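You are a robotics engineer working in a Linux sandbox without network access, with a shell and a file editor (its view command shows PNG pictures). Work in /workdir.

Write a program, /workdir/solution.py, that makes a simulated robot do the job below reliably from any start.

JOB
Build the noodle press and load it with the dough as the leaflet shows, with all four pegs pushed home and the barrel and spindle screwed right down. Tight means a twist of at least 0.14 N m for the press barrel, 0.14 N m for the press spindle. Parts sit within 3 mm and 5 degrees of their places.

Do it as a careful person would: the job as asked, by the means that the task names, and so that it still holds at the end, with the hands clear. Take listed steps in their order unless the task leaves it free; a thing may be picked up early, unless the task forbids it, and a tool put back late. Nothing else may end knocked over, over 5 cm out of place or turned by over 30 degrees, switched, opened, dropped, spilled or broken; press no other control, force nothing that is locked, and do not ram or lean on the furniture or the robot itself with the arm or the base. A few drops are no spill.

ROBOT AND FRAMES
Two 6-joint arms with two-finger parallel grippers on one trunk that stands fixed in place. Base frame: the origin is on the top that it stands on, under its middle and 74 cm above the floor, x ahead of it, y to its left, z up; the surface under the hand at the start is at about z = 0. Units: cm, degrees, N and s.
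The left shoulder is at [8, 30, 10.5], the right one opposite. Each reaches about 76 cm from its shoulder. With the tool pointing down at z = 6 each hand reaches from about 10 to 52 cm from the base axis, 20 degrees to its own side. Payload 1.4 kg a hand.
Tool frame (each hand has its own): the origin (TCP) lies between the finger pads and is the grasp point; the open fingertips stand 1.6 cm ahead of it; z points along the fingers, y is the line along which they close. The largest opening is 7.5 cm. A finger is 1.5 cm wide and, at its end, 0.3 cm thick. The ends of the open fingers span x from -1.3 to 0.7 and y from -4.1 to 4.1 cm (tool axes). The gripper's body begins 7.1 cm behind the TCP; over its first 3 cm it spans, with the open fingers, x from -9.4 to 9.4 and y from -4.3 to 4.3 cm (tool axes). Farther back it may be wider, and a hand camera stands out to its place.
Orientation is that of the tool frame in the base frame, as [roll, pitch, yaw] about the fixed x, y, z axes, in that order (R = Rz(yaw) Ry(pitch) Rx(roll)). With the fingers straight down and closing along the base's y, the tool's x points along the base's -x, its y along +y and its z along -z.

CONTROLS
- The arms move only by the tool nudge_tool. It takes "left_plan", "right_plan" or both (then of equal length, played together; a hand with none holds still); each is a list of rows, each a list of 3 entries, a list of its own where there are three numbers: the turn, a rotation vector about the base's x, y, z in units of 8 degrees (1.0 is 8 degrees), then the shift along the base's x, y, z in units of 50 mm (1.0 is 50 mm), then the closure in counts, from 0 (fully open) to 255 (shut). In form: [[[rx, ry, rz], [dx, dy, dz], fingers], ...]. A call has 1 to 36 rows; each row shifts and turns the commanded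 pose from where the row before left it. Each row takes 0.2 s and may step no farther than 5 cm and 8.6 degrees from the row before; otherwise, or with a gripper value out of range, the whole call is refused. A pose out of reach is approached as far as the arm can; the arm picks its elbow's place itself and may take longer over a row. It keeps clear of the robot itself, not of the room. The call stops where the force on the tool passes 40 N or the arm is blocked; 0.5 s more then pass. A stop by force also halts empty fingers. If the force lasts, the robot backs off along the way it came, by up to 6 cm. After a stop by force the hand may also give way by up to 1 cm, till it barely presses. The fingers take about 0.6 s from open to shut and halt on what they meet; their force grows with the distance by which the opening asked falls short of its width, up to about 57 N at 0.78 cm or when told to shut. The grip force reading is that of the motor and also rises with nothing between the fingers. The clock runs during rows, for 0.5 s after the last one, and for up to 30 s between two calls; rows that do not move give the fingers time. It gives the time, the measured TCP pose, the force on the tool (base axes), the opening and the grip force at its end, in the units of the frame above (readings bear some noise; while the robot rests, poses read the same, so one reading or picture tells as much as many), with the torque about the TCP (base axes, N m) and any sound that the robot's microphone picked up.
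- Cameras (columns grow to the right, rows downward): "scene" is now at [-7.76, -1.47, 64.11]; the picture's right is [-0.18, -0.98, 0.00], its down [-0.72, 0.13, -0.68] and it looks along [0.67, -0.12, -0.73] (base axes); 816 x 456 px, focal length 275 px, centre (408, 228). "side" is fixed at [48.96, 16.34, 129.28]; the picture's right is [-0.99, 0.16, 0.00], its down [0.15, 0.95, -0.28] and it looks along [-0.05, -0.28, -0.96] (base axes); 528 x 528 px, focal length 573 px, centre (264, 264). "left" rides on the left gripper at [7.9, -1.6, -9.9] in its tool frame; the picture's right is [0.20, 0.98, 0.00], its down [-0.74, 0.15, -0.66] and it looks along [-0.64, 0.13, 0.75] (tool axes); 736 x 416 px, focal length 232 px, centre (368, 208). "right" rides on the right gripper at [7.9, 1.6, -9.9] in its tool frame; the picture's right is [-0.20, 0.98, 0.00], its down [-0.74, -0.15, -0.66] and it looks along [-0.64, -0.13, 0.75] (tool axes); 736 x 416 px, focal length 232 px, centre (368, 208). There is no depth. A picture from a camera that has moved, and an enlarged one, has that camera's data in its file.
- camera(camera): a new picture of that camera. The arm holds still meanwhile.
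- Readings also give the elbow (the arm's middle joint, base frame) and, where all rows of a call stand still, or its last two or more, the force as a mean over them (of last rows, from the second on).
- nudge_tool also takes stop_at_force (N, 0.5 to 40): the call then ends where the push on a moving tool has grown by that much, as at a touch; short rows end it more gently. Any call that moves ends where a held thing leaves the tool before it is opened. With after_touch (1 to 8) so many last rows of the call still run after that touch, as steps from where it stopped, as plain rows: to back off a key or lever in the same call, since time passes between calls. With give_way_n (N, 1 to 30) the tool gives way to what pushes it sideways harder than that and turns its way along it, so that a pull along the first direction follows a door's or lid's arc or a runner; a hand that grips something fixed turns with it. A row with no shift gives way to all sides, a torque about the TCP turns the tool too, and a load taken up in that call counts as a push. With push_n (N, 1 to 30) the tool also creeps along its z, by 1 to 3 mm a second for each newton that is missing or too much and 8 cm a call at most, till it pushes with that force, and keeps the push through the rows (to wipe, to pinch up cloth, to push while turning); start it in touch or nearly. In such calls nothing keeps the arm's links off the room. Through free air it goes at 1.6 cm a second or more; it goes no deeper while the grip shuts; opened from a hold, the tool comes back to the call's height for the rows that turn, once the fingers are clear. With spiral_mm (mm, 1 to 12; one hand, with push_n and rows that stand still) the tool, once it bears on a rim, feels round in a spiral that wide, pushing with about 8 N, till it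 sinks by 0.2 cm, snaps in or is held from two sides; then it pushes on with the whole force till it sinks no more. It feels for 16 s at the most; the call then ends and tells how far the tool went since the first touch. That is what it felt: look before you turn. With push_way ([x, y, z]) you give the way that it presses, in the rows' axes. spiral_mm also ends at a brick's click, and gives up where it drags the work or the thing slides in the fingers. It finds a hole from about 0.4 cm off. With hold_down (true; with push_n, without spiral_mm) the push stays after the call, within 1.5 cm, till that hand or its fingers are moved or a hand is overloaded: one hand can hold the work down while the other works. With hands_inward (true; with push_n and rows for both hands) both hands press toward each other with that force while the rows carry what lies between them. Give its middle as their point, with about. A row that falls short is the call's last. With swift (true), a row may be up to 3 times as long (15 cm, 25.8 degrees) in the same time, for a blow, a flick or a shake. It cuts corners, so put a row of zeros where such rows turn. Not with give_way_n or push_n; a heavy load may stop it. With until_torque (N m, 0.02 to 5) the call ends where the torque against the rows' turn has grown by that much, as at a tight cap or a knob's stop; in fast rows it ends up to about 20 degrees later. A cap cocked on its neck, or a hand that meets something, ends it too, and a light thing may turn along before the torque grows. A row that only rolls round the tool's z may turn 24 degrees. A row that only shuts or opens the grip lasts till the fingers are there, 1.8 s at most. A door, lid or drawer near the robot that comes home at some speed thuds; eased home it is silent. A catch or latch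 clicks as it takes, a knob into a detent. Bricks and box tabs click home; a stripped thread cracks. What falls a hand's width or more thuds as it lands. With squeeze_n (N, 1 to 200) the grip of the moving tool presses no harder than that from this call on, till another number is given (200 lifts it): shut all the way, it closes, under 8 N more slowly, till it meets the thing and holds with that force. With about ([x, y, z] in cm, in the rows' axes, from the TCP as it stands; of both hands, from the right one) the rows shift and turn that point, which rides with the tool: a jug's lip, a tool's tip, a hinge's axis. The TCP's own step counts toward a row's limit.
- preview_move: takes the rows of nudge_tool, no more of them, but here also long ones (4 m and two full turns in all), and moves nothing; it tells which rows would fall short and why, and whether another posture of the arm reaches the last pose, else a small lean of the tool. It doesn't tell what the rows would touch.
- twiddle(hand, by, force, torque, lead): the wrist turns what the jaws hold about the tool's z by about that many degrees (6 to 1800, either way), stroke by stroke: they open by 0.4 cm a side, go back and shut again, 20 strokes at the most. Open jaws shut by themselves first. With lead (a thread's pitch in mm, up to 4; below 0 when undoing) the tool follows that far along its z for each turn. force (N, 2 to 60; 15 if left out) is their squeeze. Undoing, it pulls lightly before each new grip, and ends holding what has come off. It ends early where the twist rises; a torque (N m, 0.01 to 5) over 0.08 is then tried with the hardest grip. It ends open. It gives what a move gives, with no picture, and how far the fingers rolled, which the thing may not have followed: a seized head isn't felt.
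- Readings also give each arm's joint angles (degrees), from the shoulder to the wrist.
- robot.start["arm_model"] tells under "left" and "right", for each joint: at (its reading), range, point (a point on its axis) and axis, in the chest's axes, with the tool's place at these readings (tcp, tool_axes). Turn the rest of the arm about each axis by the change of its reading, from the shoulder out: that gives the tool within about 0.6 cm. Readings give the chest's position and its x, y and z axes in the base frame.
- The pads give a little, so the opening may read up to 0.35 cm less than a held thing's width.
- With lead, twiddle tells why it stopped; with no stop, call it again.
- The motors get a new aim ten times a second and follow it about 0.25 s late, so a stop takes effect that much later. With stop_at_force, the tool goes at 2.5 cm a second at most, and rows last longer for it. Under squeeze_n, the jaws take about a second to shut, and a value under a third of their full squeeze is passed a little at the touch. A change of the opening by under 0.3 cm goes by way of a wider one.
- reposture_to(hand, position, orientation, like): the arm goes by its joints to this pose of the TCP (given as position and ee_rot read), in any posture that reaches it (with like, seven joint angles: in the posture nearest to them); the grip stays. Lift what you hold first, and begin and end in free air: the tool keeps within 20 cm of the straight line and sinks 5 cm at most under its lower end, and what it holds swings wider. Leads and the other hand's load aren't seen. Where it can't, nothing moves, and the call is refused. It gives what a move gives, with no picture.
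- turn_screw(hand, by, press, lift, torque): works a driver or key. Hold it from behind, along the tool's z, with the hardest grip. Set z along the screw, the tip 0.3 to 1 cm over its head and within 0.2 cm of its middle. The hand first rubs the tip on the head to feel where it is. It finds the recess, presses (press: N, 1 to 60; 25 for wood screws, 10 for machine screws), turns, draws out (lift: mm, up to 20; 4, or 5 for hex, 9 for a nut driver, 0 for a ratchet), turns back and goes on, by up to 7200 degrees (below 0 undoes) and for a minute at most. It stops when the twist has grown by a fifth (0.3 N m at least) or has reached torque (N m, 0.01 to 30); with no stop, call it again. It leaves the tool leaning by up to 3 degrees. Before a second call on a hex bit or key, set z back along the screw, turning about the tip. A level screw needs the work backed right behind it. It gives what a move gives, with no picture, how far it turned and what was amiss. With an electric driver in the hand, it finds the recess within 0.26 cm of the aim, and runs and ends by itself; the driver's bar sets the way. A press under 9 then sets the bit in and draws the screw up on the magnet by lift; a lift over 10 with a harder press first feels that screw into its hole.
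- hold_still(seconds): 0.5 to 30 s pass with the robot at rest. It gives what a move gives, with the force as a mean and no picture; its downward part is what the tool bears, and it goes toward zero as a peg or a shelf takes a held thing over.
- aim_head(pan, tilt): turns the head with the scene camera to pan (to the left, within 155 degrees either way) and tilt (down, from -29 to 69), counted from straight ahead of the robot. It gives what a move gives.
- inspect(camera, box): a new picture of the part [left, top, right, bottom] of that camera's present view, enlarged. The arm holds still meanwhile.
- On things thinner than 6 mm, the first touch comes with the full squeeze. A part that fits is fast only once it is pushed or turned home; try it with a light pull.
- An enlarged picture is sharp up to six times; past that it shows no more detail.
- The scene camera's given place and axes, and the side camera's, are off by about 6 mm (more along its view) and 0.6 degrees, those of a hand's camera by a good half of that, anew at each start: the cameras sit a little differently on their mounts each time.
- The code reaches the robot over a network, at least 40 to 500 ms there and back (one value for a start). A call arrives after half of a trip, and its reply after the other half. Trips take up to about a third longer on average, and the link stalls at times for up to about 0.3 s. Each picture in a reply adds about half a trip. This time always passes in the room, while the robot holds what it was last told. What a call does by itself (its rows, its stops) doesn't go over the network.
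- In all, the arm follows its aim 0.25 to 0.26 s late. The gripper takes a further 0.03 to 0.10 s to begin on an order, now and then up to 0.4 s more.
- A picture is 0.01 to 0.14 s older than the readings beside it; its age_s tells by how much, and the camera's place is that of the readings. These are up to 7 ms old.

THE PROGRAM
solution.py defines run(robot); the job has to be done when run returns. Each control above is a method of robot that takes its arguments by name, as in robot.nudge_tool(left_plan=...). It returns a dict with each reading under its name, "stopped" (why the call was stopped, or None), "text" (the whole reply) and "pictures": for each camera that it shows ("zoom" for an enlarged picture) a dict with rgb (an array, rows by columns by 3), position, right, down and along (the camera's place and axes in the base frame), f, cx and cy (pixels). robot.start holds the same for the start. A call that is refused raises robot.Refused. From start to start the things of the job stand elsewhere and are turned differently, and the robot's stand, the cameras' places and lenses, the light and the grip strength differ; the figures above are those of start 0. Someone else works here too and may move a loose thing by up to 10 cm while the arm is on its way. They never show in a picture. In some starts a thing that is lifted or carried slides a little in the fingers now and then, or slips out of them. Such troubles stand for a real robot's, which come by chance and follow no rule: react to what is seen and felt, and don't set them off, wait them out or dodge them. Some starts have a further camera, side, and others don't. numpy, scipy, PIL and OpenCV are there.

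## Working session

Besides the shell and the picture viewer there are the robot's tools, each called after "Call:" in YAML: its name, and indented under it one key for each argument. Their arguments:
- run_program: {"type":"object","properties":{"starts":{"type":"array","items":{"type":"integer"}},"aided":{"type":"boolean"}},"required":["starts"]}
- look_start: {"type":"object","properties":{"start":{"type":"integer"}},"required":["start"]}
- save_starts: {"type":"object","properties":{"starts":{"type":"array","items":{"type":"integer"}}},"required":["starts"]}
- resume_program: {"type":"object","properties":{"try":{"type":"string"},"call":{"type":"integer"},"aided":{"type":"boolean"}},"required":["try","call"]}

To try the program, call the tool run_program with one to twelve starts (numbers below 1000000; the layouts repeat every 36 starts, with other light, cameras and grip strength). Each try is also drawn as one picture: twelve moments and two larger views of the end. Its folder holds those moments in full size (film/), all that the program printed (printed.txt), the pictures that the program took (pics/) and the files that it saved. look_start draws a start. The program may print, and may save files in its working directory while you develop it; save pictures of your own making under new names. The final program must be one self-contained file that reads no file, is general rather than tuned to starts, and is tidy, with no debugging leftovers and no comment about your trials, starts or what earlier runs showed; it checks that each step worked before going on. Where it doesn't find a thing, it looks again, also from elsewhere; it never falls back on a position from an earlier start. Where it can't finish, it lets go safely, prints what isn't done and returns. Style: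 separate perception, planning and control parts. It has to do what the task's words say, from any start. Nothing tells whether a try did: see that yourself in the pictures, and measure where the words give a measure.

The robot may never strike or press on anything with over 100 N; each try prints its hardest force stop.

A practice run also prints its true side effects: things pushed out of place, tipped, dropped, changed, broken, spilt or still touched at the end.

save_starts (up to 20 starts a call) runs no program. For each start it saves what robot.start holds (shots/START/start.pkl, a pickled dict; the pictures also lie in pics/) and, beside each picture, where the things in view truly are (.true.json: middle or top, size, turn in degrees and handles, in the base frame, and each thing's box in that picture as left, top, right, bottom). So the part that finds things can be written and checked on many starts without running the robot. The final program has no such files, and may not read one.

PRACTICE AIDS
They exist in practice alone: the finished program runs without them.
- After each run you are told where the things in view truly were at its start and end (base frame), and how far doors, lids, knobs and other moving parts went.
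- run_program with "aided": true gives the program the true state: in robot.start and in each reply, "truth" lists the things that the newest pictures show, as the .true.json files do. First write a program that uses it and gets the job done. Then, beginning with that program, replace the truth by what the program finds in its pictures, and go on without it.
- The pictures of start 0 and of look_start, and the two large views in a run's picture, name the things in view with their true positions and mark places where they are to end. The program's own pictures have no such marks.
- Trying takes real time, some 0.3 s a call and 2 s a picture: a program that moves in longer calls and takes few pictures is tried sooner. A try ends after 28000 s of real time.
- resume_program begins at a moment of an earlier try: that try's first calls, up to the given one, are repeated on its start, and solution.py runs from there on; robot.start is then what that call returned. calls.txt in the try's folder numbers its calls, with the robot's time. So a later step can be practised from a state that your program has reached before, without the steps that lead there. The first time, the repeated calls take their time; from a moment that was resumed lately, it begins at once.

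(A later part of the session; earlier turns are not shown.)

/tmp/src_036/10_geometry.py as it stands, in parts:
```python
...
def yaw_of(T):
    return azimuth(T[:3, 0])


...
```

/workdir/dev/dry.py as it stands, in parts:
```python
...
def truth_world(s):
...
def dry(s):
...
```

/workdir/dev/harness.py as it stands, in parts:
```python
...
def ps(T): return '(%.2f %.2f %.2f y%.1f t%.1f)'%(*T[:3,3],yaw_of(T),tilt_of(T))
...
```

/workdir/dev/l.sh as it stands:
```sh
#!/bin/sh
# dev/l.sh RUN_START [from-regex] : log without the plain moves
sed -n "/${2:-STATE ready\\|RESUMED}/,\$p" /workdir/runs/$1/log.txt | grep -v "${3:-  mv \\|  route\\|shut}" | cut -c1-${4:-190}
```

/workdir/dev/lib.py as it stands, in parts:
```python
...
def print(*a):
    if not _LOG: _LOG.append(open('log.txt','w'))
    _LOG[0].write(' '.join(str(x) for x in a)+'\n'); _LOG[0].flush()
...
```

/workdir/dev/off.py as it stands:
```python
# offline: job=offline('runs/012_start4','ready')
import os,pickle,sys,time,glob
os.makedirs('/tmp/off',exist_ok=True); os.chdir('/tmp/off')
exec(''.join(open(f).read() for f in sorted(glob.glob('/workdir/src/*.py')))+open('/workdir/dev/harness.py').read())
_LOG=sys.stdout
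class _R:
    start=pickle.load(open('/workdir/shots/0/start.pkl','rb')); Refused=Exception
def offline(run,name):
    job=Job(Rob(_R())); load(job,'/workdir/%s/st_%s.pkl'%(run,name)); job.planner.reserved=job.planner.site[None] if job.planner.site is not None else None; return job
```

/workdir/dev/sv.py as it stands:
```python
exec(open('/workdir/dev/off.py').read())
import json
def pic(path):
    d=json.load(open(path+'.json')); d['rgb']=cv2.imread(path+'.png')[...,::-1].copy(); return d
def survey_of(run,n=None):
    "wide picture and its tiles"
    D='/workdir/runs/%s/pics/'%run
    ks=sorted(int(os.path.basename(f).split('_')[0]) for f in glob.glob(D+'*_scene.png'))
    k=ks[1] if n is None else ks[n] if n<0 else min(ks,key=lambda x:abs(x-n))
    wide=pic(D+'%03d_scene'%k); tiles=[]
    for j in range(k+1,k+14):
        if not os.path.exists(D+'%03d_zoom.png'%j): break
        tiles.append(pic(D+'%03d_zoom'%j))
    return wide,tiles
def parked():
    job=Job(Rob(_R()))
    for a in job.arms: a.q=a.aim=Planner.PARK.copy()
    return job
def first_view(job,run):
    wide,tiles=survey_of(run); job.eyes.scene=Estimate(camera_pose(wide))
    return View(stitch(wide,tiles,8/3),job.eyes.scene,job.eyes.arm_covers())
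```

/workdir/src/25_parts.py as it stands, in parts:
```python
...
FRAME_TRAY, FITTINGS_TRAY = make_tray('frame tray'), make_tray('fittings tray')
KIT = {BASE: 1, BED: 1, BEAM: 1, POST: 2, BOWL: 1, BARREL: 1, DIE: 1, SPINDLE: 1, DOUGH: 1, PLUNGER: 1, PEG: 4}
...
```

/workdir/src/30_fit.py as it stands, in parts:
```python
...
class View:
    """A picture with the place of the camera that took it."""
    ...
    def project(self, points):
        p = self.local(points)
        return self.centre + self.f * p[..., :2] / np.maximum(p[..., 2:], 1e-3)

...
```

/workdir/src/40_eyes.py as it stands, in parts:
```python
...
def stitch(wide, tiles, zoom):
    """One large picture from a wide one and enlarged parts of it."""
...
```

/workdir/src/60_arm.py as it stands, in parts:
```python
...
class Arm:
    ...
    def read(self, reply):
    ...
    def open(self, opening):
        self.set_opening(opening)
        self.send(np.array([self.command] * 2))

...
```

```bash
cd /workdir; dev/l.sh 038_start9 "STATE t12" "  route" 170 | head -60; dev/l.sh 038_start3 "STATE t05" "  route" 170 | head -75
```

```text
#606 t1346 STATE t12 real 1450
#606 t1346  PLAN right spindle (43.77 -23.96 0.42 y87.2 t0.3) cost 0.6 grip 4 tool tilt 54 head 67 put None cpu 0.0
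#607 t1350    mv l free (27.15 44.31 35.07 y-149.9 t128.2) miss [0.16 0.04 0.01 | -0.0 -0.0 0.2] F [0.1, -0.7, -1.3] M [0.01, -0.01, 0.03] op 7.46 
#608 t1355    mv r free (42.16 -28.25 9.81 y-111.8 t125.8) miss [0.09 -0.28 -0.28 | -0.4 -0.8 -0.3] F [-0.4, -0.4, 0.1] M [-0.03, 0.02, -0.02] op 4.75 
#610 t1355   LOOK k0610 right True q mera=0.76 sure=0.72 tool [-0.00 0.01 -0.01 | -0.1 -0.0 -0.1] spindle[0.03 0.63 0.05 | -0.0 -0.1 0.5]  cpu 0.3
#611 t1359    mv r free (41.91 -27.35 10.05 y-113.0 t125.8) miss [-0.21 -0.00 -0.08 | 0.1 0.5 -0.1] F [0.0, 0.6, 0.0] M [0.03, -0.02, 0.0] op 4.75 
#613 t1359   LOOK k0613 right True q mera=0.76 sure=0.71 tool [-0.01 0.00 0.03 | -0.0 -0.0 -0.1] spindle[-0.01 -0.02 0.01 | 0.1 -0.2 0.2]  cpu 0.3
#614 t1363    mv r free (42.96 -25.69 8.64 y-111.6 t125.9) miss [0.02 -0.34 0.07 | -0.3 0.1 0.1] F [0.4, 0.2, -0.5] M [0.02, -0.01, -0.01] op 4.75 
#615 t1365    mv shake [0.13 -0.09 -0.07 | -0.1 -0.1 -0.2] off 0.18
#616 t1368    mv shake [-0.20 0.07 -0.16 | 0.0 0.3 -0.1] off 0.27
#617 t1370    mv r free (43.58 -24.18 7.78 y-111.1 t125.3) miss [0.14 -0.09 0.18 | 0.2 -0.5 -0.0] F [0.0, -0.4, 0.3] M [-0.01, -0.04, -0.03] op 4.75 
#618 t1372    mv r free (43.45 -24.03 7.58 y-111.5 t125.8) miss [0.01 0.06 -0.02 | -0.2 -0.0 0.1] F [-0.5, -1.0, -0.7] M [0.03, -0.02, -0.01] op 4.75 
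#619 t1374    shut right (200.0,) 2.90 54.00
#620 t1376 MISHAP Mishap the part has left the fingers send < follow < trace < slide < pick < make < take_for < fit_part < do_step < insist
#621 t1377 STOPPED stopped in row 1 (right hand): the held thing left the tool; the commanded pose is now the measured one
#621 t1377 MISHAP Mishap stopped in row 1 (right hand): the held thing left the tool; the commanded pose is now the measured one send < follow < trace < slide < clear_han
#622 t1378    mv r free (43.64 -23.73 10.85 y-110.9 t124.3) miss [0.01 0.05 0.02 | -0.0 0.0 0.1] F [-0.1, -0.6, 0.4] M [0.01, 0.01, 0.02] op 0.00 
#623 t1384    mv r free (28.27 -42.48 34.39 y150.8 t130.3) miss [0.13 0.04 -0.25 | 0.4 -0.1 -0.4] F [1.0, 0.6, 0.4] M [-0.02, 0.0, -0.01] op 0.00 
#630 t1384   REVIEW missing ['spindle'] cpu 0.1
#630 t1384   FOUND [('spindle', '(43.56 -24.01 0.45 y76.2 t0.2)')] cpu 1.9
#630 t1384  PLAN right spindle (43.56 -24.01 0.45 y76.2 t0.2) cost 0.8 grip 3 tool tilt 46 head 56 put None cpu 0.0
#631 t1395    mv r free (41.54 -27.15 10.68 y-123.0 t133.7) miss [0.14 0.03 -0.03 | -0.0 -0.5 0.2] F [-0.4, 0.9, 0.7] M [-0.03, 0.01, 0.03] op 4.82 
#633 t1395   LOOK k0633 right True q mera=0.75 sure=0.74 tool [0.05 0.03 -0.03 | -0.1 -0.0 -0.2] spindle[0.12 0.54 -0.03 | 0.5 -0.1 -1.0]  cpu 0.3
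#634 t1399    mv r free (42.51 -25.04 8.76 y-125.1 t133.6) miss [-0.06 0.04 -0.04 | 0.0 0.2 0.0] F [-0.2, -1.4, -0.2] M [0.0, 0.01, 0.02] op 4.82 
#635 t1402    mv r free (43.25 -23.95 7.68 y-125.0 t133.4) miss [-0.01 0.13 0.02 | 0.1 0.0 0.0] F [-0.6, 0.1, 0.7] M [-0.03, -0.03, 0.03] op 4.82 
#636 t1404    shut right (200.0,) 2.90 53.90
#637 t1406    mv r free (43.16 -23.96 9.72 y-125.8 t133.9) miss [-0.16 0.04 -0.34 | 0.0 0.9 -0.1] F [0.8, -0.3, -2.4] M [0.02, -0.01, -0.01] op 2.90 
#638 t1409 STOPPED stopped in row 10 (right hand): the held thing left the tool; the commanded pose is now the measured one
#639 t1412 MISHAP Mishap stopped in row 10 (right hand): the held thing left the tool; the commanded pose is now the measured one send < follow < go < travel < insert < f
#640 t1414    mv r free (45.02 -11.95 23.05 y-116.2 t132.7) miss [-0.00 -0.01 -0.01 | -0.1 0.0 0.0] F [1.4, 0.7, 0.9] M [-0.04, 0.02, -0.03] op 0.00 
#641 t1419    mv r free (28.20 -42.58 34.76 y151.9 t129.7) miss [0.06 -0.07 0.12 | -0.4 -0.3 -0.0] F [0.2, -0.1, -0.2] M [-0.02, -0.01, 0.01] op 0.00 
#648 t1419   REVIEW missing ['spindle'] cpu 0.1
#648 t1419   FOUND [('spindle', '(40.10 -21.49 -0.16 y89.1 t76.3)')] cpu 3.8
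#648 t1419 MISHAP Stuck no arm can take the spindle and bring it to its place next_move < move_to_seat < take_for < fit_part < do_step < insist
#655 t1419   REVIEW missing [] cpu 0.1
#655 t1419   FOUND [] cpu 0.0
#655 t1419 MISHAP Stuck no arm can take the spindle and bring it to its place next_move < move_to_seat < take_for < fit_part < do_step < insist
#655 t1419 Traceback (most recent call last):
  File "solution.py", line 3260, in run
    job.assemble(); job.withdraw(); log('DONE'); print('DONE')
    ~~~~~~~~~~~~^^
  File "solution.py", line 3120, in assemble
    self.insist(self.do_step, self.steps_left[0])
    ~~~~~~~~~~~^^^^^^^^^^^^^^^^^^^^^^^^^^^^^^^^^^
  File "solution.py", line 3074, in insist
    raise Stuck(str(trouble))
<run_path>.Stuck: no arm can take the spindle and bring it to its place

#232 t510 STATE t05 real 657
#232 t510  PLAN right die (49.15 -2.14 -0.05 y-1.8 t0.2) cost 1.7 grip 2 tool tilt 30 head 103 put None cpu 0.0
#233 t517    mv r free (49.66 -4.67 6.52 y-76.8 t149.8) miss [-0.07 0.05 0.35 | 0.2 -0.3 -0.0] F [-0.3, -0.5, 0.6] M [0.0, 0.0, 0.01] op 5.70 
#235 t517   LOOK k0235 right True q mera=0.81 sure=0.87 tool [0.09 0.04 0.10 | -0.1 -0.1 -0.1] die[-0.17 0.25 -0.10 | -0.0 -0.0 -0.0]  cpu 0.2
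#236 t520    mv r free (49.55 -4.28 5.76 y-77.0 t149.9) miss [-0.03 0.15 -0.29 | 0.1 -0.0 -0.2] F [1.0, 1.0, 1.7] M [-0.01, -0.03, 0.0] op 5.70 
#238 t520   LOOK k0238 right True q mera=0.81 sure=0.87 tool [0.03 0.00 -0.09 | -0.0 0.0 0.0] die[0.01 0.02 -0.01 | 0.0 -0.0 -0.0]  cpu 0.2
#239 t523    mv r free (49.32 -3.13 3.88 y-77.0 t149.7) miss [0.05 -0.03 0.17 | 0.2 0.0 -0.2] F [1.7, 0.4, 0.2] M [0.01, 0.03, 0.0] op 5.70 
#240 t525    mv shake [0.03 -0.02 0.14 | -0.3 -0.1 0.1] off 0.15
#241 t527    mv r free (49.05 -2.36 1.98 y-77.2 t150.1) miss [-0.03 -0.08 -0.28 | -0.2 0.1 -0.3] F [-0.2, 0.2, 0.0] M [0.0, -0.01, 0.01] op 5.70 
#242 t530    shut right (30,) 3.75 27.50
#243 t532    mv r free (49.03 -2.32 4.79 y-77.2 t150.2) miss [-0.03 -0.10 0.14 | -0.3 0.3 -0.2] F [-2.4, -0.5, -2.3] M [0.0, 0.01, 0.03] op 3.75 
#244 t540    mv r free (36.40 7.72 14.49 y-156.6 t150.2) miss [-0.06 0.05 0.04 | 0.1 -0.0 -0.3] F [-0.6, -1.1, -2.3] M [0.01, 0.04, 0.01] op 3.75 
#246 t540   LOOK k0246 right True q held=0.81 mera=0.76 sure=0.78 tool [0.00 0.13 0.01 | -0.0 0.5 0.3] base[0.10 -0.09 0.02 | 0.0 -0.2 0.1] held [-0.02 -0.02 -0.04 | 0.0 
#247 t542    mv r free (36.64 7.59 13.52 y-156.3 t150.1) miss [0.06 -0.02 -0.14 | -0.1 -0.0 -0.3] F [1.1, 1.3, -1.7] M [-0.02, 0.02, 0.0] op 3.75 
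#248 t545    mv shake [-0.03 -0.05 0.07 | -0.2 0.1 -0.0] off 0.10
#249 t547    mv r CONT (36.69 7.71 13.04 y-156.4 t149.1) miss [0.11 0.10 0.67 | 0.9 -0.7 0.0] F [-1.0, 0.0, -0.3] M [0.03, 0.01, 0.02] op 3.75 
#251 t558    mv r CONT (36.79 8.04 13.02 y-155.8 t148.1) miss [0.21 0.44 0.95 | 1.3 -1.5 0.7] F [-0.7, -0.3, -0.7] M [0.0, 0.01, 0.01] op 3.75 
#251 t558  WIGGLE die -0.60 dist 0.36
#252 t560    mv r CONT (36.76 8.03 13.04 y-155.7 t148.5) miss [0.18 0.41 0.67 | 1.0 -1.3 0.6] F [-0.2, 0.6, -0.1] M [-0.02, -0.05, 0.0] op 3.75 
#252 t560  PUSHED die False dist 0.38
#253 t562    mv r free (36.58 7.54 14.33 y-155.4 t150.1) miss [0.01 -0.07 -0.09 | -0.4 -0.2 0.5] F [-1.5, -1.9, -2.2] M [0.01, -0.01, -0.02] op 3.75 
#255 t562   LOOK k0255 right True q held=0.82 mera=0.76 sure=0.80 tool [0.03 0.03 0.00 | 0.0 -0.0 0.1] base[-0.02 0.01 -0.01 | -0.1 0.2 0.0] held [-0.00 -0.00 0.00 | 0.0 
#256 t565    mv r free (36.51 7.84 13.58 y-156.2 t150.2) miss [-0.10 0.19 -0.07 | 0.1 -0.1 -0.0] F [-0.1, 0.9, 0.0] M [-0.05, 0.03, -0.03] op 3.75 
#257 t567    mv shake [-0.03 0.05 -0.11 | 0.1 0.3 -0.1] off 0.14
#258 t570    mv shake [0.02 -0.00 -0.07 | -0.0 0.0 0.0] off 0.07
#259 t572    mv r CONT (36.72 7.74 13.09 y-156.5 t149.4) miss [0.12 0.09 0.73 | 1.0 -0.7 0.0] F [1.6, 1.7, 1.6] M [-0.07, 0.0, -0.03] op 3.75 
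#261 t583    mv r CONT (36.75 7.93 13.00 y-156.2 t148.7) miss [0.15 0.30 0.90 | 1.3 -1.3 0.3] F [-1.8, -3.7, -0.3] M [-0.01, -0.02, -0.01] op 3.75 
#261 t583  WIGGLE die -0.56 dist 0.35
#262 t585    mv r CONT (36.71 7.79 13.03 y-156.1 t149.2) miss [0.10 0.14 0.66 | 0.8 -1.0 0.1] F [-1.3, -1.0, -0.7] M [0.02, -0.02, -0.02] op 3.75 
#262 t585  PUSHED die False dist 0.37
#263 t587    mv r free (36.51 7.58 14.51 y-155.8 t150.2) miss [-0.10 -0.07 0.10 | -0.1 -0.3 0.2] F [-0.5, 0.0, -2.1] M [0.0, -0.02, 0.0] op 3.75 
#265 t587   LOOK k0265 right True q held=0.81 mera=0.77 sure=0.79 tool [0.08 -0.02 0.03 | 0.0 0.1 0.0] base[-0.05 0.03 -0.00 | -0.0 -0.1 0.1] held [0.00 -0.00 -0.01 | -0.
#266 t590    mv r free (36.62 7.70 13.85 y-156.4 t150.2) miss [0.07 0.01 0.20 | 0.1 -0.0 -0.4] F [-0.4, 0.8, -0.5] M [-0.05, 0.03, -0.02] op 3.75 
#267 t592    mv shake [0.02 0.07 -0.03 | 0.3 0.2 -0.0] off 0.09
#268 t594    mv r CONT (36.63 7.82 13.07 y-156.4 t149.4) miss [0.09 0.13 0.71 | 0.9 -0.6 -0.1] F [0.1, 1.6, 0.6] M [-0.05, 0.03, 0.0] op 3.75 
#270 t606    mv r CONT (36.82 7.98 13.02 y-156.2 t148.6) miss [0.28 0.30 0.95 | 1.2 -1.3 0.1] F [0.0, -1.4, -1.0] M [-0.01, -0.06, 0.04] op 3.75 
#270 t606  WIGGLE die -0.58 dist 0.38
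#271 t608    mv r CONT (36.71 7.94 13.04 y-156.0 t149.0) miss [0.16 0.25 0.68 | 0.8 -1.1 0.2] F [-0.2, -2.2, -0.1] M [0.01, -0.05, 0.02] op 3.75 
#271 t608  PUSHED die False dist 0.39
#272 t610    mv r free (36.46 7.69 14.37 y-155.5 t150.6) miss [-0.08 -0.00 -0.03 | -0.4 0.1 0.3] F [-2.0, -1.1, -2.6] M [0.01, -0.02, 0.02] op 3.75 
#274 t610   LOOK k0274 right True q held=0.80 mera=0.76 sure=0.77 tool [0.06 -0.00 0.00 | -0.0 0.0 0.0] base[0.02 0.01 0.00 | 0.0 0.0 0.0] held [-0.01 -0.00 0.00 | 0.1 -0
#275 t612    mv r free (36.57 7.71 13.40 y-155.5 t150.4) miss [0.01 0.01 -0.25 | -0.3 -0.1 0.3] F [0.4, 1.1, -1.1] M [0.02, 0.02, -0.01] op 3.75 
#276 t615    mv shake [0.04 0.03 -0.07 | 0.2 -0.0 -0.2] off 0.09
#277 t617    mv r CONT (36.60 7.75 13.08 y-156.4 t149.8) miss [0.03 0.06 0.72 | 0.6 -0.4 -0.2] F [1.5, 1.1, 1.7] M [-0.04, 0.06, 0.0] op 3.75 
#279 t628    mv r CONT (36.75 7.92 13.03 y-156.1 t148.3) miss [0.21 0.23 0.94 | 1.3 -1.6 0.2] F [-0.4, -0.6, 0.4] M [-0.03, -0.06, 0.0] op 3.75 
#279 t628  WIGGLE die -0.58 dist 0.38
#280 t630    mv r CONT (36.73 7.92 13.03 y-156.0 t148.6) miss [0.17 0.23 0.67 | 1.0 -1.4 0.2] F [0.2, -1.1, -0.6] M [0.02, -0.03, -0.01] op 3.75 
#280 t630  PUSHED die False dist 0.38
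#281 t632    mv r free (36.41 7.55 14.29 y-155.6 t150.4) miss [-0.15 -0.14 -0.12 | -0.5 -0.1 0.2] F [-0.5, -0.9, -1.3] M [0.02, -0.05, 0.0] op 3.75 
#281 t632 MISHAP Mishap the die does not go in insert < fit_part < do_step < insist
#282 t635    mv r free (32.31 5.89 22.02 y-155.8 t150.7) miss [-0.00 0.11 -0.09 | -0.1 0.2 -0.2] F [1.8, 2.1, 0.3] M [-0.01, 0.04, 0.02] op 3.75 
#283 t641    mv r free (13.10 3.17 4.73 y-60.0 t150.1) miss [-0.05 -0.01 -0.08 | -0.0 -0.2 -0.1] F [0.1, 0.3, -1.7] M [-0.02, 0.01, -0.04] op 3.75 
#284 t641   LOOK k0284 right True q held=0.80 mera=0.81 tool [0.10 0.03 -0.05 | -0.0 -0.1 -0.1]  held [0.02 0.01 -0.01 | -0.0 0.0 0.0] cpu 0.1
#285 t644    mv r free (13.08 3.12 2.53 y-60.0 t150.3) miss [-0.12 0.02 -0.11 | -0.0 0.1 0.1] F [-0.2, 0.4, -1.3] M [-0.02, 0.0, -0.01] op 3.75 
#286 t646    mv r CONT (13.11 3.19 1.68 y-59.9 t150.2) miss [-0.10 0.09 -0.04 | 0.1 0.1 0.2] F [0.0, -0.5, 0.1] M [-0.04, 0.01, 0.0] op 3.75 
#287 t647    mv r CONT (13.04 3.18 1.66 y-59.7 t150.2) miss [-0.16 0.07 -0.07 | 0.0 0.0 0.3] F [-0.3, -1.8, 1.5] M [-0.02, 0.01, 0.07] op 3.75 
#289 t651    mv r free (14.36 1.23 5.73 y-59.9 t150.1) miss [0.04 0.06 -0.02 | 0.3 -0.1 -0.0] F [-0.5, 0.2, -0.4] M [0.0, -0.01, -0.01] op 5.75 
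#290 t657    mv r free (28.63 -44.12 34.81 y151.3 t129.3) miss [-0.09 0.10 0.10 | -0.4 -0.2 -0.2] F [-0.2, 0.4, -0.7] M [-0.04, 0.0, 0.0] op 5.75 
#297 t657   REVIEW missing [] cpu 0.5
#297 t657   FOUND [] cpu 0.0
#297 t657  PLAN left die (13.00 3.50 0.00 y120.0 t0.0) cost 0.9 grip 1 tool tilt 15 head -45 put None cpu 0.1
#298 t666    mv l free (11.86 4.42 6.45 y135.2 t165.2) miss [-0.22 0.01 -0.21 | 0.4 -0.1 0.2] F [0.3, 0.3, 0.1] M [-0.01, 0.0, -0.02] op 5.68 
#300 t666   LOOK k0300 left True q mera=0.84 sure=0.87 tool [0.01 0.09 0.02 | 0.0 0.4 -0.1] die[0.12 -0.22 -0.14 | 0.0 0.1 -0.0]  cpu 0.2
#301 t670    mv l free (12.68 3.74 3.83 y134.5 t165.1) miss [-0.02 0.04 -0.09 | 0.3 -0.3 -0.4] F [-0.8, 1.5, -0.8] M [-0.01, -0.03, 0.0] op 5.68 
#302 t672    mv l free (12.97 3.38 2.35 y135.0 t165.1) miss [-0.03 -0.02 0.05 | 0.1 0.0 0.0] F [-0.4, -0.1, 0.5] M [0.01, -0.03, 0.01] op 5.68 
#303 t674    shut left (30,) 3.75 26.60
#304 t676    mv l free (13.06 3.25 4.87 y135.0 t165.2) miss [0.04 -0.12 0.19 | 0.1 0.2 0.0] F [0.2, 0.0, -1.0] M [0.0, 0.01, 0.0] op 3.75 
#305 t681    mv l free (36.80 7.59 14.91 y-171.1 t164.5) miss [0.01 -0.19 0.04 | 0.1 -0.4 -0.1] F [-0.6, -0.5, -2.0] M [0.01, 0.01, -0.01] op 3.75 
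#307 t681   LOOK k0307 left True q held=0.86 mera=0.78 sure=0.78 tool [-0.02 -0.07 0.01 | -0.2 0.0 -0.0] base[0.05 0.02 0.00 | -0.1 -0.1 -0.0] held [-0.07 0.02 -0.08 | 0.
#308 t684    mv l free (36.77 7.87 13.91 y-171.1 t165.3) miss [-0.04 0.05 -0.13 | 0.4 0.2 0.1] F [0.5, -0.1, 0.3] M [0.02, 0.0, -0.01] op 3.75 
#309 t686    mv shake [-0.12 -0.10 -0.01 | 0.0 0.3 0.3] off 0.17
#310 t688    mv shake [-0.02 -0.06 0.01 | -0.1 -0.0 -0.2] off 0.08
#311 t691    mv l CONT (36.84 7.82 13.05 y-171.2 t164.8) miss [0.03 0.00 0.31 | -0.1 -0.4 -0.2] F [0.3, -0.5, 1.2] M [0.05, -0.01, -0.01] op 3.75 
#311 t691  PUSHED die True dist 0.01
#312 t692    mv l CONT (36.86 7.83 13.24 y-171.1 t164.8) miss [0.05 0.01 0.19 | -0.1 -0.4 -0.1] F [0.8, -0.5, -2.2] M [-0.01, -0.02, 0.01] op 3.75 
```

```bash
cd /workdir; cat > /tmp/t.py <<'E'
exec(open('/workdir/dev/sv.py').read())
ims=[]
for run,st,p in (('038_start17','t12',(43.4,-59.2,2)),('038_start9','t12',(43.2,-21.7,2))):
    job=offline('runs/'+run,st); wide,tiles=survey_of(run,-1); v=View(stitch(wide,tiles,8/3),job.eyes.scene)
    c=v.project(p).astype(int); ims.append(cv2.resize(v.rgb[c[1]-60:c[1]+60,c[0]-80:c[0]+80],None,fx=4,fy=4,interpolation=cv2.INTER_CUBIC))
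    print([(t.kind.name,ps(t.T)) for t in job.world.things])
a=np.concatenate(ims,1)
b=cv2.imread('/workdir/runs/038_start11/pics/'+sorted(f for f in os.listdir('/workdir/runs/038_start11/pics') if 'scene.png' in f)[1])[...,::-1]
b=cv2.resize(b,(1280,int(456*1280/816)))
cv2.imwrite('/workdir/pics/a.jpg',np.r_[a,b][...,::-1])
exec(open('/workdir/dev/dry.py').read().split("if __name__")[0].split('\n',1)[1])
for s in range(26):
    W=truth_world(s); tr=[t for t in W if t.kind is FITTINGS_TRAY][0]; fr=[t for t in W if t.kind is FRAME_TRAY][0]
    P=np.array([t.centre for t in W if t.kind in KIT]); print(s,tr.T[:2,3],'%.0f'%yaw_of(tr.T),fr.T[:2,3],'ymin %.0f ymax %.0f xmin %.0f xmax %.0f'%(P[:,1].min()-tr.T[1,3],P[:,1].max()-tr.T[1,3],P[:,0].min(),P[:,0].max()))
E
OMP_NUM_THREADS=1 python /tmp/t.py
```

```text
[('frame tray', '(40.17 20.66 0.00 y-71.9 t0.1)'), ('fittings tray', '(38.14 -46.89 0.06 y-89.5 t0.2)'), ('spindle', '(45.94 -64.12 0.25 y176.5 t87.6)'), ('base', '(38.15 -9.94 -0.01 y77.1 t0.1)')]
[('frame tray', '(38.88 46.93 -0.01 y-104.3 t0.2)'), ('fittings tray', '(36.87 -21.76 0.06 y-89.3 t0.3)'), ('spindle', '(43.77 -23.96 0.42 y87.2 t0.3)'), ('base', '(33.42 5.85 -0.01 y87.7 t0.2)')]Traceback (most recent call last):
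  File "/tmp/t.py", line 13, in <module>
    W=truth_world(s); tr=[t for t in W if t.kind is FITTINGS_TRAY][0]; fr=[t for t in W if t.kind is FRAME_TRAY][0]
                         ~~~~~~~~~~~~~~~~~~~~~~~~~~~~~~~~~~~~~~~~~^^^
IndexError: list index out of range
```

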